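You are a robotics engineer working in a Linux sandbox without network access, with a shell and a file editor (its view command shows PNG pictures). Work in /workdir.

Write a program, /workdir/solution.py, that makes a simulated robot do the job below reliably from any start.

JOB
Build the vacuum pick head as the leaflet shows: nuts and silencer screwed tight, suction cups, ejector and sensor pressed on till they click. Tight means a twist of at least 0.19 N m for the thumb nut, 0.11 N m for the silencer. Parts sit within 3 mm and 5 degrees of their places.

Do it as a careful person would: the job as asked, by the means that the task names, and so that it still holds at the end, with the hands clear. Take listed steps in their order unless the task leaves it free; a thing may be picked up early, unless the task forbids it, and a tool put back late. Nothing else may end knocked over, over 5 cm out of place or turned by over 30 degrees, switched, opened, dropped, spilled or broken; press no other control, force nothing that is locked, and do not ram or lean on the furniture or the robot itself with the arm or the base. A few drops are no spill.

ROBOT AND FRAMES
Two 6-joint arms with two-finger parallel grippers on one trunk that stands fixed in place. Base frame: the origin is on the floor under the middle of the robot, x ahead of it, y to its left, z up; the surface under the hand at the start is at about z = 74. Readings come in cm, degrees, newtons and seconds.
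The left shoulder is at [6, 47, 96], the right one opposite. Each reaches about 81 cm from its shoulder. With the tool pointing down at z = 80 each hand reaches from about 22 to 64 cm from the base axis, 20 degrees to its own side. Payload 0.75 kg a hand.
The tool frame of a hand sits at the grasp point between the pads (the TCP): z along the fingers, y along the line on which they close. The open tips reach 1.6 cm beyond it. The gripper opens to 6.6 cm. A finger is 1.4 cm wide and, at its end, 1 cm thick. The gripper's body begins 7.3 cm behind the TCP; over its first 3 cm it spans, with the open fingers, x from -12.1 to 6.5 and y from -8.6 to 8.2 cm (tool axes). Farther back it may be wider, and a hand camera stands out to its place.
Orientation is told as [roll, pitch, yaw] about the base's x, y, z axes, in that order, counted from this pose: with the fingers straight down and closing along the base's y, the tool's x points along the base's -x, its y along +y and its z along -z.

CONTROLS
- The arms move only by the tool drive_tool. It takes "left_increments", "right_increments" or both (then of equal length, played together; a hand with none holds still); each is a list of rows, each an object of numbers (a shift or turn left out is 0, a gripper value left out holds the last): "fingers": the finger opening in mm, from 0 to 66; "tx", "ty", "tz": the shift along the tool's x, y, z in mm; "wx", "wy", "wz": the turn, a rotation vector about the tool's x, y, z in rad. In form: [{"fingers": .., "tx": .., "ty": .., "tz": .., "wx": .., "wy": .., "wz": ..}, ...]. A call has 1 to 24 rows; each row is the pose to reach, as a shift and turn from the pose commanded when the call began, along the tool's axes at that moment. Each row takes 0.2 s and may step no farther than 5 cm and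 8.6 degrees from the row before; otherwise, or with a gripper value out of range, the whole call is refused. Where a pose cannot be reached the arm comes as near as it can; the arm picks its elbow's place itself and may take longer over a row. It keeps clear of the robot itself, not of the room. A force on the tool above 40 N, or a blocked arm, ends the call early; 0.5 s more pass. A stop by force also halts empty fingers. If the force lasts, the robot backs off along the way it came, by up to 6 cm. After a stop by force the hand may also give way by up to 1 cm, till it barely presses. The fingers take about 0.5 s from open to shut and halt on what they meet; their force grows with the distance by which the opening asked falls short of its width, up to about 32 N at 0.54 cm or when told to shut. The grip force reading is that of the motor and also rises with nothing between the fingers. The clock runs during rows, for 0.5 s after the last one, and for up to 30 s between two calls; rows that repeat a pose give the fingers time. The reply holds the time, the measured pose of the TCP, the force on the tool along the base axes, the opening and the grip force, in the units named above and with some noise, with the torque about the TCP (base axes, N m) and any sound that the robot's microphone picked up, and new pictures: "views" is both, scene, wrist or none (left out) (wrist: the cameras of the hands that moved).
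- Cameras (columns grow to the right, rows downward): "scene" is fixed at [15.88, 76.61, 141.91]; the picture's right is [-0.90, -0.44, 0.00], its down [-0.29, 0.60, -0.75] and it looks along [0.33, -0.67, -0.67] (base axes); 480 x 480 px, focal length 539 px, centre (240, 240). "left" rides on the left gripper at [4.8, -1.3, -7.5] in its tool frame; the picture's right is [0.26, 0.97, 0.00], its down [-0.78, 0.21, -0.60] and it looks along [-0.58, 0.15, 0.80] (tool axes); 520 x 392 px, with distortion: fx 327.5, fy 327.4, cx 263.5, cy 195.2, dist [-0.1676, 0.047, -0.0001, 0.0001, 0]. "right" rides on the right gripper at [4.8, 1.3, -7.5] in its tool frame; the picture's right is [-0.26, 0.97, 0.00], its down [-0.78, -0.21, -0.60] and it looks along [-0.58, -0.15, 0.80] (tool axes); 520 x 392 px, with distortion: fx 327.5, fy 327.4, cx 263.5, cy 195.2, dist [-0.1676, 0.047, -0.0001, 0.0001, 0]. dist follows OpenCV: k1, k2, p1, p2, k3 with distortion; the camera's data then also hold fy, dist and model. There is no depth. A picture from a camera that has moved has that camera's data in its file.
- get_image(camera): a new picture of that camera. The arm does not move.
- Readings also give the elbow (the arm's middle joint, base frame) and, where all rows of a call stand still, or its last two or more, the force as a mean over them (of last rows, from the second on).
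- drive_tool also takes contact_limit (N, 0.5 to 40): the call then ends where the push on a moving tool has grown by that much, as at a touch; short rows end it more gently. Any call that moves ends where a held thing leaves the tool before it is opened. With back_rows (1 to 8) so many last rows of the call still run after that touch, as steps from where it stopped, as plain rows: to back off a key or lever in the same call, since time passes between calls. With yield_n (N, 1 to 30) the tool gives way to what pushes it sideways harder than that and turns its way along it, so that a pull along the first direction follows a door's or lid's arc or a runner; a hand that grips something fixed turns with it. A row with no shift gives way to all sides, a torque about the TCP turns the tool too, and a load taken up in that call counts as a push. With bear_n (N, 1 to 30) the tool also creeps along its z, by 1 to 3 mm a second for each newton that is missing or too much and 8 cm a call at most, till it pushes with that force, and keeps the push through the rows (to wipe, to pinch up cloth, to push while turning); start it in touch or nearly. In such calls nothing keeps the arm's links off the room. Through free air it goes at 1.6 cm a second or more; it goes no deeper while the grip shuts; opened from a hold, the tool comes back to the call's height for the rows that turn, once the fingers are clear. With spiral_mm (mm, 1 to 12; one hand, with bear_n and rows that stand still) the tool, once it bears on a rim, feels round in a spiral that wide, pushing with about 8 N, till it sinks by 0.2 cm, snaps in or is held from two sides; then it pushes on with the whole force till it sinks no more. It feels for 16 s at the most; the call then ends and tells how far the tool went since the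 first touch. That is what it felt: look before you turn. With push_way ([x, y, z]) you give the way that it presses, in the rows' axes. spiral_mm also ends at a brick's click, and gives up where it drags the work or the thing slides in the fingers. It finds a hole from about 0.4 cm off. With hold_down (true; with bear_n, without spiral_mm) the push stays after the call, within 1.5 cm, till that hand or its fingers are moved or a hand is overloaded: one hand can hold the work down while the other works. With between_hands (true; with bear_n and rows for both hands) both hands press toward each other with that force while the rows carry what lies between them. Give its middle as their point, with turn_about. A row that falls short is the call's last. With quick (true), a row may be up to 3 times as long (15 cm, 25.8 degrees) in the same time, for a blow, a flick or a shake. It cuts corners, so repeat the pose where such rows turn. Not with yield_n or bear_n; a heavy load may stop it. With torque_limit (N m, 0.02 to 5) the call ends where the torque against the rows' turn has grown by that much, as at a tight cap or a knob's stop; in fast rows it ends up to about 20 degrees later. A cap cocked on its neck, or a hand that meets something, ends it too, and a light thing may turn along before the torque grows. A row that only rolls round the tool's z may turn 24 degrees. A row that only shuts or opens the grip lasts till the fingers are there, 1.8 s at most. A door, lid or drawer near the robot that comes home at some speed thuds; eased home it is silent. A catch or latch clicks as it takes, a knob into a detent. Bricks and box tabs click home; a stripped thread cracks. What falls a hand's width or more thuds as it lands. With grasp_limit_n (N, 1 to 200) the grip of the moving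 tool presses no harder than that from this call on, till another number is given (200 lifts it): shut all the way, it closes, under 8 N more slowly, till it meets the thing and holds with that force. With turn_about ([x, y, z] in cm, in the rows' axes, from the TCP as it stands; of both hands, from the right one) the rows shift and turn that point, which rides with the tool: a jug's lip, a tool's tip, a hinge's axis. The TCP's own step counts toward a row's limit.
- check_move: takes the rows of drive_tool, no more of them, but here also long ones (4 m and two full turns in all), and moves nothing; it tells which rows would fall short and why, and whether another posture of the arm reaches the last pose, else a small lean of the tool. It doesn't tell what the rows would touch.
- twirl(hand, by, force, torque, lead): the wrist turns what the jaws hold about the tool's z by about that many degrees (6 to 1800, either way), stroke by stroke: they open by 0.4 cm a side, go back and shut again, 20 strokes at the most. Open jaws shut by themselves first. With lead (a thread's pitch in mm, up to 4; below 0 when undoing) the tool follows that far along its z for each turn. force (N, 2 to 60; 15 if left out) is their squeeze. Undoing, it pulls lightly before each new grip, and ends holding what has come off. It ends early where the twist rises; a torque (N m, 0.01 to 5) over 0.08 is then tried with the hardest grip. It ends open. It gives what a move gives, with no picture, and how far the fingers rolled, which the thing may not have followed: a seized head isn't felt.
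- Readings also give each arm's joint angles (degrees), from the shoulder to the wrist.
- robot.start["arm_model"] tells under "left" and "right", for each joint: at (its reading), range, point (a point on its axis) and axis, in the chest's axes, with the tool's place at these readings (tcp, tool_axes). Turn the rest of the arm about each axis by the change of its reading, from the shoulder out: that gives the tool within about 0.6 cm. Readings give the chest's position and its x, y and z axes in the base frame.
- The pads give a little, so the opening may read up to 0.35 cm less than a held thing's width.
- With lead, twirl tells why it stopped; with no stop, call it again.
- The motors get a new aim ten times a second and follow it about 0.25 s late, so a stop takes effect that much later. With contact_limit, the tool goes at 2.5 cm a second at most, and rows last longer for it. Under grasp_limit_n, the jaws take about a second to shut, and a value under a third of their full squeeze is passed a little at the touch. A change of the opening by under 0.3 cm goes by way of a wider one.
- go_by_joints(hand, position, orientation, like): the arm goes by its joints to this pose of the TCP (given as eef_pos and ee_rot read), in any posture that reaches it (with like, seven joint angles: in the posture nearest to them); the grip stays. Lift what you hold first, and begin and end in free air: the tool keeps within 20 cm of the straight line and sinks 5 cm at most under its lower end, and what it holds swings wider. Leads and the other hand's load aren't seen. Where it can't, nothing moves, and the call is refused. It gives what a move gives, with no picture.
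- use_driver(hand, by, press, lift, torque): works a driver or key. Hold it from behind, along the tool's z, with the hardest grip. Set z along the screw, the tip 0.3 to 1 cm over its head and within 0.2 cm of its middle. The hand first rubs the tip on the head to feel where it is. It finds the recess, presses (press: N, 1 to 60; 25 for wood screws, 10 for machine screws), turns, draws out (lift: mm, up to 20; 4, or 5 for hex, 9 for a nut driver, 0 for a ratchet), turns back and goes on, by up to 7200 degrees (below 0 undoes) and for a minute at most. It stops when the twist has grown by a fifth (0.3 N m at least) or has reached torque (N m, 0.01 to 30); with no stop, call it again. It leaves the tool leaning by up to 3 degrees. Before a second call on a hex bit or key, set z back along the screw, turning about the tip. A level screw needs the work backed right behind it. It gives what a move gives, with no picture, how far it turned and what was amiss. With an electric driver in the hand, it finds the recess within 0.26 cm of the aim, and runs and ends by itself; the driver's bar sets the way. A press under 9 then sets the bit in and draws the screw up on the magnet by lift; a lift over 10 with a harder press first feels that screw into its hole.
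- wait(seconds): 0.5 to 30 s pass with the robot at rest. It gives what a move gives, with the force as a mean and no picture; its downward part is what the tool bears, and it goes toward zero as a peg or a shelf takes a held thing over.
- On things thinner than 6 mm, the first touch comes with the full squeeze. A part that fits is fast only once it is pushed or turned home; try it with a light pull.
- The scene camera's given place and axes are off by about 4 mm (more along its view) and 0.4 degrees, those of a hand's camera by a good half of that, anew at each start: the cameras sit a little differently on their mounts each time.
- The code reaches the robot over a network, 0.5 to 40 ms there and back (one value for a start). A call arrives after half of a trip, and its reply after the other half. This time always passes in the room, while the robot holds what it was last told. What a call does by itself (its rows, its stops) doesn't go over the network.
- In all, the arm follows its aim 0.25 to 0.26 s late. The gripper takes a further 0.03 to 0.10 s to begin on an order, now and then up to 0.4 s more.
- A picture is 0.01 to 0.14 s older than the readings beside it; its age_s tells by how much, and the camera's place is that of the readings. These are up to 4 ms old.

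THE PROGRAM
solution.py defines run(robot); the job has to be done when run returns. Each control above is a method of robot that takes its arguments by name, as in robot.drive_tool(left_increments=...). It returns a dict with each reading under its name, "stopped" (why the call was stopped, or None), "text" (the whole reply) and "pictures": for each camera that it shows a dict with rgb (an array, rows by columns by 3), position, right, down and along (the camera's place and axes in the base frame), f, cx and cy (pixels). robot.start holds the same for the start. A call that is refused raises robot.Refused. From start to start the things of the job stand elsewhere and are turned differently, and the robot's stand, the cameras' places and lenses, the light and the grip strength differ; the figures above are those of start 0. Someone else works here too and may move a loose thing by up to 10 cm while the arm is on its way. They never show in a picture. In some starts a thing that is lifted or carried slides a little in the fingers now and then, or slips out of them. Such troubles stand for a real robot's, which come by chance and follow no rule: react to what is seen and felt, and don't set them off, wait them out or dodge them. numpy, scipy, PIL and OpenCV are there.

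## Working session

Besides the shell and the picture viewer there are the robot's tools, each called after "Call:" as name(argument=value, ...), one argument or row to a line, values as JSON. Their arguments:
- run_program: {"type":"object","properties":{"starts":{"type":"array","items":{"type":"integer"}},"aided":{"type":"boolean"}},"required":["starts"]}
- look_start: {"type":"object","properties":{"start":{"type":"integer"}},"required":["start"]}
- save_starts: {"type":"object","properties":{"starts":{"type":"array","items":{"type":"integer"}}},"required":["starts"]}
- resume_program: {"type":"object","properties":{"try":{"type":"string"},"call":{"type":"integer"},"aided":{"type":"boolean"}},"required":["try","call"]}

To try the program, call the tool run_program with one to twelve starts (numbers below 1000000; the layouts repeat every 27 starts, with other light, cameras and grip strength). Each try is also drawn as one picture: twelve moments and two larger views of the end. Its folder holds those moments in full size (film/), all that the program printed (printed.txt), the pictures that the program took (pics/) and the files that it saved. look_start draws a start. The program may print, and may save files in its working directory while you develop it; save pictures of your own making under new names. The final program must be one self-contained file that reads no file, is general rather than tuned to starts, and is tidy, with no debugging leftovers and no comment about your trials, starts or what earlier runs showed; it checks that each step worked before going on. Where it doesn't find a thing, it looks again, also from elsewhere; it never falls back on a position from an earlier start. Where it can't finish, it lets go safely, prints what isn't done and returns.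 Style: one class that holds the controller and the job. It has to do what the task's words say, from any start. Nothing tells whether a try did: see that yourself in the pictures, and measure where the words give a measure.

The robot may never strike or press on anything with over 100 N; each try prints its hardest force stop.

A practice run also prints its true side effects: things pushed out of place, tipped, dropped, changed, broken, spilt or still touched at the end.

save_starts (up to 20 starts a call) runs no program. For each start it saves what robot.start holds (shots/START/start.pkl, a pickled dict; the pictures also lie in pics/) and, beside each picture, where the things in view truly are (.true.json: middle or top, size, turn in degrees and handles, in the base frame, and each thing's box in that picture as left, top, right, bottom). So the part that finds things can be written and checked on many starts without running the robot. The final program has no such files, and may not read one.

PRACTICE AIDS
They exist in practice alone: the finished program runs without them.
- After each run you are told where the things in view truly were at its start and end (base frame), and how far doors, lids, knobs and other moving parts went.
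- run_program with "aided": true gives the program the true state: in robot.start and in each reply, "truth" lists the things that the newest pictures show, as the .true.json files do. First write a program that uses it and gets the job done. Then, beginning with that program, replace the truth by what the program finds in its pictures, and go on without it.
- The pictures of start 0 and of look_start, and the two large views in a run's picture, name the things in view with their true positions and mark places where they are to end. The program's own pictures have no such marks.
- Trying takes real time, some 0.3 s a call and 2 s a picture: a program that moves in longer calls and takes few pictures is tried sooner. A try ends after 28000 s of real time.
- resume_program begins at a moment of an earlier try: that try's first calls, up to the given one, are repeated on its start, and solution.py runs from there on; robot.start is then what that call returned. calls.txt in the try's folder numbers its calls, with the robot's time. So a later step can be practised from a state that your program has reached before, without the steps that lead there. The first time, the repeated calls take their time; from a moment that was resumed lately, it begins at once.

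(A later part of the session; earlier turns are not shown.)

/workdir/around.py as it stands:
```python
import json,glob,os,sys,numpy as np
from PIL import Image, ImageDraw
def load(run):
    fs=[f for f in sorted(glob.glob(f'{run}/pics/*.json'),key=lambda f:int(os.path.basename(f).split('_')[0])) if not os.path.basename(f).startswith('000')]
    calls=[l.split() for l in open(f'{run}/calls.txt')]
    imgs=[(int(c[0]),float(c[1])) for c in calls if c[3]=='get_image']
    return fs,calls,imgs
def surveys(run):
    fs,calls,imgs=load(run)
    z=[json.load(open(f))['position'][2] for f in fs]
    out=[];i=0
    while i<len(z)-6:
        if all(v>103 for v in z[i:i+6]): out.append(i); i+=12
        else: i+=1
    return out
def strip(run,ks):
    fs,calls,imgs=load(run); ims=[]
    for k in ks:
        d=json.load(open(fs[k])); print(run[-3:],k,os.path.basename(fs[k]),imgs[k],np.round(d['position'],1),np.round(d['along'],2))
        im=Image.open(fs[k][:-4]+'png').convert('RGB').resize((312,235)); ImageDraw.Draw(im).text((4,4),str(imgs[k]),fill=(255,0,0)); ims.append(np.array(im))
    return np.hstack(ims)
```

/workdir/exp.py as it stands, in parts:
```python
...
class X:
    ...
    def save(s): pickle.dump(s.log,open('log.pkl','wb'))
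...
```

Call:
run_program(
  starts=[267,268,269,270,271,272,273,274,275,276,277,278],
  aided=false,
)

```text
start 267: the program ran to its end; ended at 1125 s after 749 calls; force stops 0; side effects: none; picture: runs/045_start267/film.png
truly, at the start (base frame, cm): pick head body middle [36.4, 7.7, 76.4], turned -87.0 degrees; brass stem middle [27.0, 41.1, 76.6], turned -155.0 degrees; brass stem middle [58.8, 16.1, 76.6], turned 92.0 degrees; brass stem middle [58.6, 20.1, 76.6], turned -111.0 degrees; brass stem middle [30.4, 52.7, 76.6], turned -36.0 degrees; retaining strip middle [55.5, -25.1, 75.6], turned -92.0 degrees; thumb nut middle [32.1, -11.0, 74.7], turned -100.0 degrees; thumb nut middle [54.7, 10.3, 74.7], turned -176.0 degrees; silencer middle [52.2, 2.9, 76.2], turned 135.0 degrees; ejector cartridge middle [71.2, -20.2, 75.6], turned 137.0 degrees; vacuum sensor middle [45.0, -34.3, 75.6], turned -38.0 degrees; suction cup middle [30.3, 34.1, 74.9], turned -14.0 degrees; suction cup middle [59.3, 25.1, 74.9], turned -2.0 degrees; suction cup middle [48.2, 27.3, 75.5], turned -100.0 degrees; suction cup middle [50.6, 16.5, 74.9], turned -119.0 degrees; stem stand middle [45.5, 37.0, 74.9], turned -90.0 degrees
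truly, at the end (base frame, cm): pick head body middle [35.9, 7.8, 76.4], turned -87.0 degrees; brass stem middle [33.0, 10.1, 78.0], turned 156.0 degrees; brass stem middle [33.6, 0.1, 78.0], turned 64.0 degrees; brass stem middle [33.3, 5.1, 78.0], turned -112.0 degrees; brass stem middle [32.7, 15.1, 78.0], turned -107.0 degrees; retaining strip middle [33.2, 7.6, 77.3], turned -87.0 degrees; thumb nut middle [33.8, -4.8, 78.4], turned -132.0 degrees; thumb nut middle [32.3, 20.0, 78.4], turned -61.0 degrees; silencer middle [39.2, 8.0, 78.0], turned 130.0 degrees; ejector cartridge middle [38.8, 13.5, 76.6], turned -23.0 degrees; vacuum sensor middle [39.5, 2.5, 77.2], turned 93.0 degrees; suction cup middle [33.6, 0.1, 81.0], turned -41.0 degrees; suction cup middle [32.7, 15.1, 81.0], turned -28.0 degrees; suction cup middle [33.3, 5.1, 81.0], turned 143.0 degrees; suction cup middle [33.0, 10.1, 81.0], turned -131.0 degrees; fitting stand middle [40.5, -22.0, 75.0], turned -90.0 degrees
The pick head is built.

start 268: the program ran to its end; ended at 1062 s after 700 calls; force stops 0; side effects: none; picture: runs/045_start268/film.png
truly, at the start (base frame, cm): pick head body middle [40.8, 7.3, 76.4], turned 4.0 degrees; brass stem middle [64.0, 26.7, 76.6], turned 121.0 degrees; brass stem middle [43.0, 36.9, 77.2], turned -35.0 degrees; brass stem middle [38.6, 41.4, 76.6], turned 151.0 degrees; brass stem middle [30.6, 23.8, 76.6], turned -179.0 degrees; retaining strip middle [54.0, -41.6, 75.6], turned 80.0 degrees; thumb nut middle [39.9, -24.4, 75.3], turned -43.0 degrees; thumb nut middle [27.5, -21.5, 74.7], turned 65.0 degrees; silencer middle [62.9, -28.9, 76.2], turned 120.0 degrees; ejector cartridge middle [43.0, -9.1,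 75.6], turned 103.0 degrees; vacuum sensor middle [45.0, -14.4, 75.6], turned -29.0 degrees; suction cup middle [36.7, 21.3, 74.9], turned -120.0 degrees; suction cup middle [48.7, 44.5, 74.9], turned 113.0 degrees; suction cup middle [57.7, 21.5, 74.9], turned -69.0 degrees; suction cup middle [49.1, -4.8, 74.9], turned -17.0 degrees; stem stand middle [46.6, 28.5, 74.9], turned -90.0 degrees
truly, at the end (base frame, cm): pick head body middle [36.9, 1.0, 76.4], turned 60.0 degrees; brass stem middle [35.6, -6.9, 78.0], turned 75.0 degrees; brass stem middle [43.1, 6.1, 78.0], turned -65.0 degrees; brass stem middle [38.1, -2.6, 78.0], turned 60.0 degrees; brass stem middle [40.6, 1.8, 78.0], turned 135.0 degrees; retaining strip middle [39.4, -0.3, 77.3], turned 60.0 degrees; thumb nut middle [45.6, 10.3, 78.4], turned -123.0 degrees; thumb nut middle [33.2, -11.2, 78.4], turned 44.0 degrees; silencer middle [34.1, 2.6, 78.0], turned 165.0 degrees; ejector cartridge middle [31.3, -2.1, 76.6], turned 116.0 degrees; vacuum sensor middle [36.9, 7.4, 77.2], turned 59.0 degrees; suction cup middle [43.1, 6.1, 81.0], turned -136.0 degrees; suction cup middle [40.6, 1.8, 81.0], turned 67.0 degrees; suction cup middle [38.1, -2.6, 81.0], turned -114.0 degrees; suction cup middle [35.6, -6.9, 81.0], turned -3.0 degrees; stem stand middle [46.6, 28.5, 74.9], turned -90.0 degrees
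The pick head is built.

start 269: the program ran to its end; ended at 1401 s after 925 calls; force stops 0; side effects: none; picture: runs/045_start269/film.png
truly, at the start (base frame, cm): pick head body middle [57.6, 8.6, 76.4], turned -92.0 degrees; brass stem middle [37.1, 30.5, 76.6], turned -133.0 degrees; brass stem middle [48.5, 14.7, 76.6], turned -136.0 degrees; brass stem middle [71.6, 29.2, 76.6], turned 94.0 degrees; brass stem middle [69.3, 19.6, 76.6], turned -1.0 degrees; retaining strip middle [61.2, -28.9, 75.6], turned 66.0 degrees; thumb nut middle [47.5, 4.2, 74.7], turned 141.0 degrees; thumb nut middle [32.0, -15.3, 74.7], turned -101.0 degrees; silencer middle [61.1, -10.1, 76.2], turned -41.0 degrees; ejector cartridge middle [43.1, -42.1, 75.6], turned -29.0 degrees; vacuum sensor middle [39.0, -35.6, 75.6], turned 13.0 degrees; suction cup middle [39.8, 41.0, 74.9], turned 117.0 degrees; suction cup middle [33.1, 19.7, 74.9], turned -164.0 degrees; suction cup middle [39.5, 21.5, 74.9], turned 92.0 degrees; suction cup middle [39.2, 8.6, 74.9], turned -24.0 degrees; fitting stand middle [45.5, -22.0, 75.0], turned -90.0 degrees
truly, at the end (base frame, cm): pick head body middle [43.4, 9.8, 76.4], turned -88.0 degrees; brass stem middle [40.5, 12.2, 78.0], turned -148.0 degrees; brass stem middle [40.3, 17.2, 78.0], turned -143.0 degrees; brass stem middle [40.6, 7.2, 78.0], turned 136.0 degrees; brass stem middle [40.8, 2.2, 78.0], turned 42.0 degrees; retaining strip middle [40.5, 9.6, 77.3], turned -89.0 degrees; thumb nut middle [40.2, 22.1, 78.4], turned 125.0 degrees; thumb nut middle [40.9, -2.7, 78.4], turned -173.0 degrees; silencer middle [46.7, 9.9, 78.0], turned 39.0 degrees; ejector cartridge middle [46.5, 15.4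, 76.7], turned 32.0 degrees; vacuum sensor middle [46.8, 4.4, 77.2], turned -88.0 degrees; suction cup middle [40.6, 7.2, 81.0], turned 103.0 degrees; suction cup middle [40.3, 17.2, 81.0], turned -165.0 degrees; suction cup middle [40.8, 2.2, 81.0], turned 94.0 degrees; suction cup middle [40.5, 12.2, 81.0], turned -25.0 degrees; fitting stand middle [45.5, -22.0, 75.0], turned -90.0 degrees
Setback: the strip has slipped
The pick head is built.

start 270: the program ran to its end; ended at 1076 s after 721 calls; force stops 0; side effects: none; picture: runs/045_start270/film.png
truly, at the start (base frame, cm): pick head body middle [42.7, 2.8, 76.4], turned 79.0 degrees; brass stem middle [36.3, 45.8, 76.6], turned 57.0 degrees; brass stem middle [26.5, 30.7, 76.6], turned -69.0 degrees; brass stem middle [56.9, 16.7, 76.6], turned -136.0 degrees; retaining strip middle [52.6, -34.7, 75.6], turned -99.0 degrees; thumb nut middle [49.7, -18.2, 74.7], turned -1.0 degrees; thumb nut middle [29.1, -34.9, 74.7], turned 150.0 degrees; silencer middle [70.4, -22.2, 76.2], turned -45.0 degrees; ejector cartridge middle [55.1, -5.8, 75.6], turned -42.0 degrees; vacuum sensor middle [30.4, -14.1, 75.6], turned 101.0 degrees; suction cup middle [61.2, 12.4, 74.9], turned 105.0 degrees; suction cup middle [26.7, 22.1, 74.9], turned 23.0 degrees; suction cup middle [30.6, 12.5, 74.9], turned 92.0 degrees; suction cup middle [36.2, 32.4, 74.9], turned 152.0 degrees; stem stand middle [45.5, 32.0, 74.9], turned -90.0 degrees; fitting stand middle [40.5, -27.0, 75.0], turned -90.0 degrees
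truly, at the end (base frame, cm): pick head body middle [42.3, 3.3, 76.4], turned 77.0 degrees; brass stem middle [44.5, 0.2, 78.0], turned 72.0 degrees; brass stem middle [46.7, 9.9, 78.0], turned -69.0 degrees; brass stem middle [45.6, 5.1, 78.0], turned -149.0 degrees; brass stem middle [43.4, -4.7, 78.0], turned -96.0 degrees; retaining strip middle [45.0, 2.7, 77.3], turned 77.0 degrees; thumb nut middle [47.8, 14.7, 78.4], turned 20.0 degrees; thumb nut middle [42.4, -9.5, 78.4], turned 146.0 degrees; silencer middle [39.1, 4.0, 78.0], turned 82.0 degrees; ejector cartridge middle [37.9, -1.4, 76.7], turned 35.0 degrees; vacuum sensor middle [40.3, 9.3, 77.2], turned 78.0 degrees; suction cup middle [46.7, 9.9, 81.0], turned 168.0 degrees; suction cup middle [45.6, 5.1, 81.0], turned 100.0 degrees; suction cup middle [43.4, -4.7, 81.0], turned 80.0 degrees; suction cup middle [44.5, 0.2, 81.0], turned -177.0 degrees; fitting stand middle [40.5, -27.0, 75.0], turned -90.0 degrees
The pick head is built.

start 271: the program ran to its end; ended at 1135 s after 746 calls; force stops 0; side effects: none; picture: runs/045_start271/film.png
truly, at the start (base frame, cm): pick head body middle [38.5, -8.9, 76.4], turned -176.0 degrees; brass stem middle [57.2, 21.0, 76.6], turned -13.0 degrees; brass stem middle [56.2, 25.5, 76.6], turned 174.0 degrees; brass stem middle [59.9, 31.3, 76.6], turned -88.0 degrees; brass stem middle [46.7, 3.2, 76.6], turned 132.0 degrees; retaining strip middle [58.0, -44.2, 75.4], turned -85.0 degrees; thumb nut middle [59.0, -3.3, 74.7], turned 57.0 degrees; thumb nut middle [31.4, -40.9, 74.7], turned -163.0 degrees; silencer middle [55.8, -18.8, 76.2], turned 67.0 degrees; ejector cartridge middle [29.8, -32.6, 75.6],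 turned -3.0 degrees; vacuum sensor middle [35.8, -25.1, 76.2], turned -65.0 degrees; suction cup middle [42.2, 11.3, 74.9], turned -167.0 degrees; suction cup middle [34.4, 1.0, 74.9], turned 3.0 degrees; suction cup middle [51.4, 10.9, 74.9], turned 21.0 degrees; suction cup middle [54.8, 5.2, 74.9], turned -134.0 degrees; fitting stand middle [40.1, -32.4, 75.0], turned -90.0 degrees
truly, at the end (base frame, cm): pick head body middle [37.1, -14.8, 76.4], turned -178.0 degrees; brass stem middle [34.6, -12.0, 78.0], turned -57.0 degrees; brass stem middle [39.6, -11.9, 78.0], turned 176.0 degrees; brass stem middle [29.6, -12.1, 78.0], turned -147.0 degrees; brass stem middle [44.5, -11.7, 78.0], turned 133.0 degrees; retaining strip middle [37.1, -12.0, 77.3], turned 2.0 degrees; thumb nut middle [24.6, -12.3, 78.4], turned 0.0 degrees; thumb nut middle [49.4, -11.6, 78.4], turned -156.0 degrees; silencer middle [37.2, -18.0, 78.0], turned -110.0 degrees; ejector cartridge middle [42.7, -17.9, 76.6], turned 13.0 degrees; vacuum sensor middle [31.7, -18.2, 77.2], turned 2.0 degrees; suction cup middle [39.6, -11.9, 81.0], turned 75.0 degrees; suction cup middle [44.5, -11.7, 81.0], turned -10.0 degrees; suction cup middle [29.6, -12.1, 81.0], turned -21.0 degrees; suction cup middle [34.6, -12.0, 81.0], turned -148.0 degrees; fitting stand middle [39.9, -32.4, 75.0], turned -90.0 degrees
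Setback: the strip is not where it was
The pick head is built.

start 272: the program ran to its end; ended at 1227 s after 830 calls; force stops 0; side effects: none; picture: runs/045_start272/film.png
truly, at the start (base frame, cm): pick head body middle [53.0, -2.2, 76.4], turned -9.0 degrees; brass stem middle [65.9, 24.4, 76.6], turned -149.0 degrees; brass stem middle [48.2, 48.5, 76.6], turned 15.0 degrees; brass stem middle [48.1, 10.2, 76.6], turned 0.0 degrees; brass stem middle [51.8, 15.3, 76.6], turned 55.0 degrees; retaining strip middle [59.3, -29.1, 75.6], turned -86.0 degrees; thumb nut middle [66.7, -25.0, 74.7], turned -60.0 degrees; thumb nut middle [44.1, -34.6, 74.7], turned 117.0 degrees; silencer middle [46.2, -18.2, 76.8], turned 143.0 degrees; ejector cartridge middle [34.1, 9.5, 75.6], turned 125.0 degrees; vacuum sensor middle [32.2, -24.8, 75.6], turned 104.0 degrees; suction cup middle [40.2, 42.2, 74.9], turned 1.0 degrees; suction cup middle [71.3, 24.5, 74.9], turned -163.0 degrees; suction cup middle [43.3, 10.1, 74.9], turned -149.0 degrees; suction cup middle [31.9, 32.3, 74.9], turned -69.0 degrees; stem stand middle [50.5, 32.0, 74.9], turned -90.0 degrees
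truly, at the end (base frame, cm): pick head body middle [38.9, 3.6, 76.4], turned -67.0 degrees; brass stem middle [39.2, -4.4, 78.0], turned 173.0 degrees; brass stem middle [37.3, 0.2, 78.0], turned -35.0 degrees; brass stem middle [35.3, 4.8, 78.0], turned -9.0 degrees; brass stem middle [33.4, 9.4, 78.0], turned 33.0 degrees; retaining strip middle [36.3, 2.4, 77.3], turned 113.0 degrees; thumb nut middle [31.4, 13.9, 78.4], turned -14.0 degrees; thumb nut middle [41.1, -9.0, 78.4], turned 69.0 degrees; silencer middle [41.9, 4.8, 78.0], turned -166.0 degrees; ejector cartridge middle [39.7, 9.9, 76.6], turned 118.0 degrees; vacuum sensor middle [44.0, -0.2, 77.2], turned 113.0 degrees; suction cup middle [35.3, 4.8, 81.0], turned -84.0 degrees; suction cup middle [39.2, -4.4, 81.0], turned 114.0 degrees; suction cup middle [33.4, 9.4, 81.0], turned -128.0 degrees; suction cup middle [37.3, 0.2, 81.0], turned -166.0 degrees; stem stand middle [50.5, 32.0, 74.9], turned -90.0 degrees
The pick head is built.

start 273: the program ran to its end; ended at 1372 s after 899 calls; force stops 0; side effects: none; picture: runs/045_start273/film.png
truly, at the start (base frame, cm): pick head body middle [41.8, -7.2, 76.4], turned 88.0 degrees; brass stem middle [46.3, 13.5, 76.6], turned -130.0 degrees; brass stem middle [54.2, 30.7, 76.6], turned 174.0 degrees; brass stem middle [29.4, 5.0, 76.6], turned 62.0 degrees; brass stem middle [33.5, 13.8, 76.6], turned 50.0 degrees; retaining strip middle [29.2, -33.2, 74.4], turned -101.0 degrees; thumb nut middle [53.3, 4.7, 74.7], turned -129.0 degrees; thumb nut middle [43.3, -28.6, 75.3], turned -114.0 degrees; silencer middle [27.4, -11.4, 76.2], turned -124.0 degrees; ejector cartridge middle [56.4, -6.4, 75.6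], turned -134.0 degrees; vacuum sensor middle [71.5, -22.8, 75.6], turned 133.0 degrees; suction cup middle [53.9, 0.0, 74.9], turned 7.0 degrees; suction cup middle [58.5, 11.0, 74.9], turned 144.0 degrees; suction cup middle [49.5, 27.3, 75.0], turned 74.0 degrees; suction cup middle [48.9, 20.5, 75.1], turned -112.0 degrees; stem stand middle [42.8, 31.4, 74.9], turned -99.0 degrees
truly, at the end (base frame, cm): pick head body middle [41.2, -7.0, 76.4], turned 89.0 degrees; brass stem middle [44.1, -4.5, 78.0], turned -161.0 degrees; brass stem middle [44.1, 0.5, 78.0], turned 145.0 degrees; brass stem middle [44.0, -14.5, 78.0], turned 46.0 degrees; brass stem middle [44.0, -9.4, 78.0], turned 50.0 degrees; retaining strip middle [44.1, -6.9, 77.3], turned -91.0 degrees; thumb nut middle [44.2, 5.4, 78.4], turned 56.0 degrees; thumb nut middle [43.9, -19.4, 78.4], turned -165.0 degrees; silencer middle [38.0, -6.9, 78.0], turned -159.0 degrees; ejector cartridge middle [37.9, -12.4, 76.6], turned 108.0 degrees; vacuum sensor middle [38.0, -1.4, 77.2], turned 90.0 degrees; suction cup middle [44.0, -14.5, 81.0], turned 74.0 degrees; suction cup middle [44.0, -9.4, 81.0], turned -27.0 degrees; suction cup middle [44.1, -4.5, 81.0], turned 41.0 degrees; suction cup middle [44.1, 0.5, 81.0], turned -116.0 degrees; fitting stand middle [40.5, -32.0, 75.0], turned -90.0 degrees
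Setback: the cup does not go home
The pick head is built.

start 274: the program ran to its end; ended at 1259 s after 846 calls; force stops 0; side effects: none; picture: runs/045_start274/film.png
truly, at the start (base frame, cm): pick head body middle [48.3, -10.6, 76.4], turned 180.0 degrees; brass stem middle [45.1, 4.0, 76.6], turned 104.0 degrees; brass stem middle [44.7, 44.5, 76.6], turned -84.0 degrees; brass stem middle [48.4, 10.0, 76.6], turned 54.0 degrees; brass stem middle [47.0, 15.4, 76.6], turned 161.0 degrees; retaining strip middle [58.9, -36.0, 75.6], turned -87.0 degrees; thumb nut middle [52.1, -22.1, 74.7], turned -38.0 degrees; thumb nut middle [28.2, -17.9, 74.7], turned -74.0 degrees; silencer middle [26.8, -29.1, 76.2], turned -156.0 degrees; ejector cartridge middle [41.9, -0.5, 75.6], turned 161.0 degrees; suction cup middle [48.5, 30.0, 74.9], turned -133.0 degrees; suction cup middle [44.0, 26.6, 75.1], turned -127.0 degrees; suction cup middle [56.2, 4.4, 74.9], turned 39.0 degrees; suction cup middle [36.3, -0.3, 74.9], turned 54.0 degrees; stem stand middle [34.0, 24.7, 74.9], turned -126.0 degrees; fitting stand middle [40.5, -32.0, 75.0], turned -90.0 degrees
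truly, at the end (base frame, cm): pick head body middle [36.2, -14.8, 76.4], turned -179.0 degrees; brass stem middle [43.6, -11.8, 78.0], turned 93.0 degrees; brass stem middle [28.6, -12.0, 78.0], turned 144.0 degrees; brass stem middle [38.6, -11.8, 78.0], turned 57.0 degrees; brass stem middle [33.6, -11.9, 78.0], turned 104.0 degrees; retaining strip middle [36.2, -11.8, 77.3], turned -179.0 degrees; thumb nut middle [23.7, -12.1, 78.4], turned -65.0 degrees; thumb nut middle [48.5, -11.7, 78.4], turned -113.0 degrees; silencer middle [36.2, -18.0, 78.0], turned -150.0 degrees; ejector cartridge middle [41.7, -17.9, 76.6], turned 13.0 degrees; vacuum sensor middle [30.7, -18.1, 77.2], turned 1.0 degrees; suction cup middle [33.6, -11.9, 81.0], turned -27.0 degrees; suction cup middle [28.6, -12.0, 81.0], turned 78.0 degrees; suction cup middle [38.6, -11.8, 81.0], turned 42.0 degrees; suction cup middle [43.6, -11.8, 81.0], turned 41.0 degrees; stem stand middle [34.0, 24.7, 74.9], turned -126.0 degrees
The pick head is built.

start 275: the program ran to its end; ended at 1162 s after 747 calls; force stops 0; side effects: none; picture: runs/045_start275/film.png
truly, at the start (base frame, cm): pick head body middle [30.1, 8.7, 76.4], turned 90.0 degrees; brass stem middle [53.2, 12.9, 76.6], turned -104.0 degrees; brass stem middle [41.5, 7.7, 76.6], turned 161.0 degrees; brass stem middle [36.7, -14.8, 76.6], turned -127.0 degrees; brass stem middle [48.3, -8.8, 76.6], turned -110.0 degrees; retaining strip middle [58.4, -33.5, 75.6], turned 104.0 degrees; thumb nut middle [46.6, -18.0, 74.7], turned 122.0 degrees; thumb nut middle [41.0, -45.2, 75.0], turned -109.0 degrees; silencer middle [29.3, -19.8, 76.2], turned -105.0 degrees; ejector cartridge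 middle [33.5, -8.9, 75.6], turned 49.0 degrees; vacuum sensor middle [48.6, -4.0, 75.6], turned -5.0 degrees; suction cup middle [34.7, 40.3, 74.9], turned 56.0 degrees; suction cup middle [59.3, 11.5, 74.9], turned -11.0 degrees; suction cup middle [34.7, 26.9, 74.9], turned 0.0 degrees; suction cup middle [39.7, -4.1, 74.9], turned 109.0 degrees; fitting stand middle [37.8, -36.3, 75.0], turned -85.0 degrees
truly, at the end (base frame, cm): pick head body middle [29.6, 8.7, 76.4], turned 90.0 degrees; brass stem middle [32.4, 6.2, 78.0], turned -133.0 degrees; brass stem middle [32.5, 11.2, 78.0], turned 146.0 degrees; brass stem middle [32.5, 1.2, 78.0], turned -111.0 degrees; brass stem middle [32.5, 16.2, 78.0], turned -110.0 degrees; retaining strip middle [32.5, 8.7, 77.3], turned 90.0 degrees; thumb nut middle [32.5, -3.7, 78.4], turned 132.0 degrees; thumb nut middle [32.5, 21.1, 78.4], turned -118.0 degrees; silencer middle [26.4, 8.7, 78.0], turned -165.0 degrees; ejector cartridge middle [26.4, 3.2, 76.6], turned 34.0 degrees; vacuum sensor middle [26.4, 14.2, 77.2], turned -90.0 degrees; suction cup middle [32.5, 11.2, 81.0], turned 11.0 degrees; suction cup middle [32.5, 16.2, 81.0], turned -58.0 degrees; suction cup middle [32.4, 6.2, 81.0], turned -29.0 degrees; suction cup middle [32.5, 1.2, 81.0], turned 110.0 degrees; stem stand middle [45.5, 27.0, 74.9], turned -90.0 degrees
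Setback: the strip has slipped
The pick head is built.

start 276: the program ran to its end; ended at 1133 s after 756 calls; force stops 0; side effects: none; picture: runs/045_start276/film.png
truly, at the start (base frame, cm): pick head body middle [40.3, -6.0, 76.4], turned -110.0 degrees; brass stem middle [40.1, 17.5, 76.6], turned -78.0 degrees; brass stem middle [32.4, 25.3, 76.6], turned 115.0 degrees; brass stem middle [30.8, 18.1, 76.6], turned 72.0 degrees; brass stem middle [54.3, 3.4, 76.6], turned 110.0 degrees; retaining strip middle [58.5, -32.1, 75.5], turned -100.0 degrees; thumb nut middle [42.8, -39.4, 75.3], turned 162.0 degrees; thumb nut middle [74.9, -30.8, 74.7], turned -158.0 degrees; silencer middle [69.7, -23.9, 76.2], turned -22.0 degrees; ejector cartridge middle [52.0, -28.0, 75.6], turned -16.0 degrees; vacuum sensor middle [36.7, -45.2, 75.6], turned -6.0 degrees; suction cup middle [60.9, 41.9, 74.9], turned -46.0 degrees; suction cup middle [58.0, 18.2, 74.9], turned -47.0 degrees; suction cup middle [56.6, -6.5, 74.9], turned -82.0 degrees; suction cup middle [57.9, 8.9, 74.9], turned -23.0 degrees; fitting stand middle [45.5, -32.0, 75.0], turned -90.0 degrees
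truly, at the end (base frame, cm): pick head body middle [39.7, -5.9, 76.4], turned -110.0 degrees; brass stem middle [39.5, 2.1, 78.0], turned -82.0 degrees; brass stem middle [37.8, -2.6, 78.0], turned 57.0 degrees; brass stem middle [36.1, -7.4, 78.0], turned -7.0 degrees; brass stem middle [34.5, -12.0, 78.0], turned 120.0 degrees; retaining strip middle [37.0, -5.0, 77.3], turned -109.0 degrees; thumb nut middle [41.2, 6.7, 78.4], turned -144.0 degrees; thumb nut middle [32.9, -16.7, 78.4], turned 31.0 degrees; silencer middle [42.8, -7.0, 78.0], turned -18.0 degrees; ejector cartridge middle [44.7, -1.8, 76.7], turned 144.0 degrees; vacuum sensor middle [40.9, -12.2, 77.2], turned 70.0 degrees; suction cup middle [39.5, 2.1, 81.0], turned -96.0 degrees; suction cup middle [37.8, -2.6, 81.0], turned -82.0 degrees; suction cup middle [36.1, -7.4, 81.0], turned -69.0 degrees; suction cup middle [34.5, -12.0, 81.0], turned -57.0 degrees; fitting stand middle [45.5, -32.0, 75.0], turned -90.0 degrees
The pick head is built.

start 277: the program ran to its end; ended at 1196 s after 767 calls; force stops 0; side effects: none; picture: runs/045_start277/film.png
truly, at the start (base frame, cm): pick head body middle [38.6, -14.0, 76.4], turned -136.0 degrees; brass stem middle [56.0, 21.2, 76.6], turned -173.0 degrees; brass stem middle [56.3, -3.8, 76.6], turned -154.0 degrees; brass stem middle [57.9, 33.8, 76.6], turned -14.0 degrees; brass stem middle [41.0, 34.9, 76.6], turned -21.0 degrees; retaining strip middle [54.6, -53.3, 75.6], turned 77.0 degrees; thumb nut middle [39.9, -30.9, 74.7], turned -89.0 degrees; thumb nut middle [37.8, -53.1, 74.7], turned 69.0 degrees; silencer middle [58.3, -25.8, 76.2], turned 94.0 degrees; ejector cartridge middle [57.9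, -8.6, 75.6], turned 27.0 degrees; vacuum sensor middle [61.7, -32.5, 75.6], turned -121.0 degrees; suction cup middle [62.4, 9.0, 74.9], turned -106.0 degrees; suction cup middle [57.5, 10.2, 74.9], turned 8.0 degrees; suction cup middle [60.9, -1.3, 74.9], turned 146.0 degrees; suction cup middle [61.0, 4.0, 74.9], turned 138.0 degrees; fitting stand middle [40.5, -42.0, 75.0], turned -90.0 degrees
truly, at the end (base frame, cm): pick head body middle [36.8, -15.5, 76.4], turned -137.0 degrees; brass stem middle [33.0, -15.1, 78.0], turned -173.0 degrees; brass stem middle [36.7, -11.6, 78.0], turned 176.0 degrees; brass stem middle [29.4, -18.5, 78.0], turned -104.0 degrees; brass stem middle [40.3, -8.2, 78.0], turned -127.0 degrees; retaining strip middle [34.8, -13.3, 77.3], turned 43.0 degrees; thumb nut middle [25.8, -21.9, 78.4], turned 74.0 degrees; thumb nut middle [43.9, -4.9, 78.4], turned 148.0 degrees; silencer middle [39.0, -17.8, 78.0], turned 119.0 degrees; ejector cartridge middle [43.0, -14.1, 76.6], turned -151.0 degrees; vacuum sensor middle [35.0, -21.6, 77.2], turned -137.0 degrees; suction cup middle [36.7, -11.6, 81.0], turned -135.0 degrees; suction cup middle [40.3, -8.2, 81.0], turned -22.0 degrees; suction cup middle [29.4, -18.5, 81.0], turned -111.0 degrees; suction cup middle [33.0, -15.1, 81.0], turned 92.0 degrees; fitting stand middle [40.5, -42.0, 75.0], turned -90.0 degrees
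Setback: the ejector is not where it was
The pick head is built.

start 278: the program ran to its end; ended at 1149 s after 744 calls; force stops 0; side effects: none; picture: runs/045_start278/film.png
truly, at the start (base frame, cm): pick head body middle [43.8, -3.4, 76.4], turned -98.0 degrees; brass stem middle [32.3, 37.2, 76.6], turned -83.0 degrees; brass stem middle [57.5, 10.0, 76.6], turned -127.0 degrees; brass stem middle [26.6, 25.8, 76.6], turned -146.0 degrees; brass stem middle [32.2, 6.2, 76.6], turned 103.0 degrees; retaining strip middle [53.3, -35.6, 75.6], turned -85.0 degrees; thumb nut middle [60.2, -40.9, 74.7], turned 72.0 degrees; thumb nut middle [41.2, -47.5, 74.7], turned 18.0 degrees; silencer middle [28.0, -24.3, 76.2], turned -89.0 degrees; ejector cartridge middle [39.3, -26.0, 76.2], turned 61.0 degrees; vacuum sensor middle [42.9, -21.6, 75.1], turned 3.0 degrees; suction cup middle [28.8, 1.1, 74.9], turned 4.0 degrees; suction cup middle [61.8, 17.8, 74.9], turned -173.0 degrees; suction cup middle [53.7, 34.3, 75.0], turned 148.0 degrees; suction cup middle [29.8, -5.9, 74.9], turned 5.0 degrees; fitting stand middle [40.9, -33.0, 75.0], turned -88.0 degrees
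truly, at the end (base frame, cm): pick head body middle [41.4, -5.0, 76.4], turned -98.0 degrees; brass stem middle [39.0, -2.1, 78.0], turned -45.0 degrees; brass stem middle [38.3, -7.1, 78.0], turned -166.0 degrees; brass stem middle [37.6, -12.0, 78.0], turned -94.0 degrees; brass stem middle [39.6, 2.8, 78.0], turned 110.0 degrees; retaining strip middle [38.7, -4.6, 77.3], turned -98.0 degrees; thumb nut middle [36.9, -16.9, 78.4], turned 82.0 degrees; thumb nut middle [40.3, 7.7, 78.4], turned -111.0 degrees; silencer middle [44.6, -5.4, 78.0], turned -107.0 degrees; ejector cartridge middle [45.4, 0.0, 76.6], turned -141.0 degrees; vacuum sensor middle [43.9, -10.9, 77.2], turned 82.0 degrees; suction cup middle [39.0, -2.1, 81.0], turned -4.0 degrees; suction cup middle [38.3, -7.1, 81.0], turned 163.0 degrees; suction cup middle [37.6, -12.0, 81.0], turned 14.0 degrees; suction cup middle [39.6, 2.8, 81.0], turned 11.0 degrees; fitting stand middle [40.9, -33.0, 75.0], turned -88.0 degrees
The pick head is built.
```

```bash
cd /workdir && python3 - <<'E'
from around import *
rows=[]
for s in (269,275):
    r=f'runs/045_start{s}'; fs,calls,imgs=load(r); sv=surveys(r); print(s,[(i,imgs[i]) for i in sv]); i=sv[-1]
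    rows.append(strip(r,[i-3,i-2,i-1,i+7,i+9]))
    a=imgs[i-2][0]
    print(' '.join(f"{c[0]}:{c[1]}{c[3][0]}" for c in calls[a-1:imgs[i][0]]))
Image.fromarray(np.vstack(rows)).save('/tmp/oor.png')
E
grep -nE "#" solution.py | grep -v -- "-----" | head -20; grep -niE "\b(start [0-9]|trial|earlier run|debug|todo|open\(|pickle|json|imwrite|imread|truth)" solution.py; grep -nE "^class |print\(" solution.py
```

```text
269 [(15, (42, 113.1)), (97, (348, 561.8))]
269 94 380_right.json (340, 551.8) [ 60.6 -33.2  87.5] [-0.22 -0.14 -0.97]
269 95 382_right.json (342, 553.3) [ 60.7 -32.6  85.7] [-0.22 -0.14 -0.96]
269 96 384_right.json (344, 554.5) [ 60.8 -32.5  85.7] [-0.22 -0.14 -0.96]
269 104 404_left.json (363, 577.7) [ 19.   22.7 112. ] [ 0.27  0.33 -0.9 ]
269 106 408_left.json (367, 581.9) [ 34.5   1.4 105.4] [ 0.63  0.28 -0.73]
342:553.3g 343:554.5d 344:554.5g 345:556.2d 346:558.1d 347:561.8d 348:561.8g
275 [(15, (44, 118.8)), (65, (212, 393.4))]
275 62 236_right.json (204, 382.8) [ 59.6 -42.4  86.5] [-0.    0.56 -0.83]
275 63 238_right.json (206, 384.1) [ 59.6 -42.4  84.7] [-0.01  0.56 -0.83]
275 64 240_right.json (208, 385.2) [ 59.5 -42.4  84.6] [-0.01  0.56 -0.83]
275 72 260_left.json (227, 408.9) [ 19.1  21.7 112.3] [ 0.34  0.29 -0.9 ]
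275 74 264_left.json (231, 412.7) [ 34.2  -0.  105.4] [ 0.68  0.21 -0.7 ]
206:384.1g 207:385.2d 208:385.2g 209:387.0d 210:389.1d 211:393.4d 212:393.4g
524:# All the room that parts and leaflet may take, kept clear till the table has been looked over.
754:# Rows of z, lowest x, highest x and thickness.
759:# Rows of x, y, z and radius: rail, camera, counterweight and wrist.
1210:# Rows of x, y on the hand's own side, height over the table, yaw and lean.
1215:# Where a part is tried on its seat after each look: outward from the shoulder, and across.
1228:# A step has also failed where its pictures or poses leave the fitting without an answer.
187:class Shot:
200:class Fit:
380:class Solid:
388:class Kind:
414:class Thing:
421:class Seat:
1220:class Unfinished(Exception):
1224:class Setback(Exception):
1233:class Load:
1243:class Move:
1252:class PickHeadBuilder:
2577:                print("Setback:", failure)
2603:            print("The last look does not show the head as it was built.")
2610:            print("Stopped:", trouble)
2614:            print("The hands may not be clear:", failure)
2616:        print("Not done: " + ", ".join(missing) if missing else "The pick head is built.")
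```

View /tmp/oor.png

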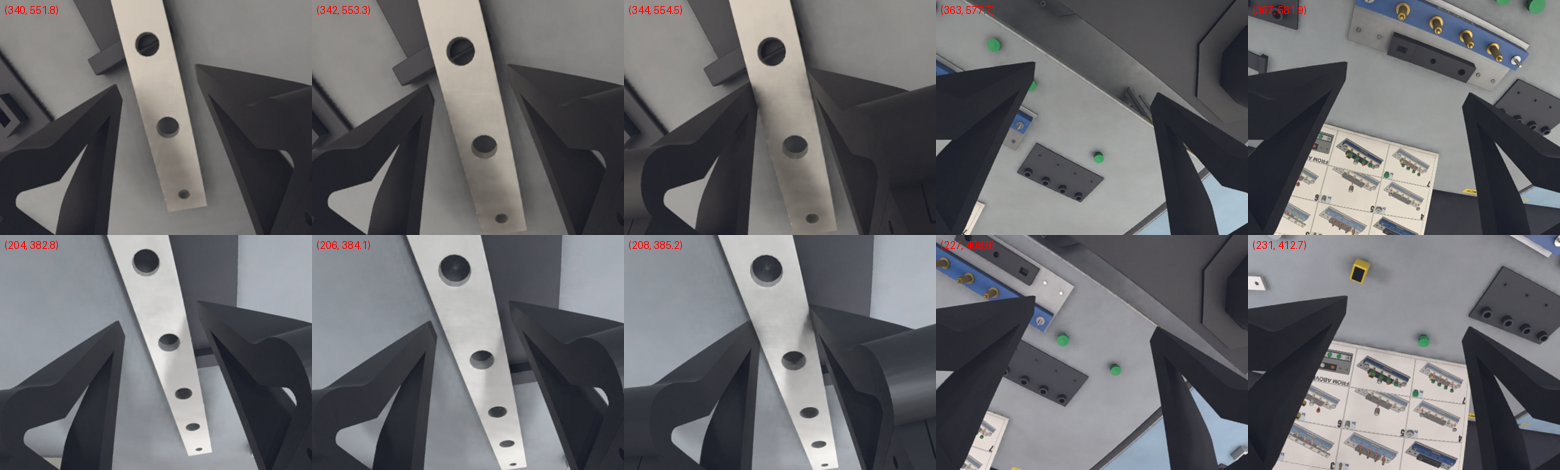

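```bash
cd /workdir && md5sum solution.py
```

```text
5b457d25e9c22cffe09f0c3174186d17  solution.py
```

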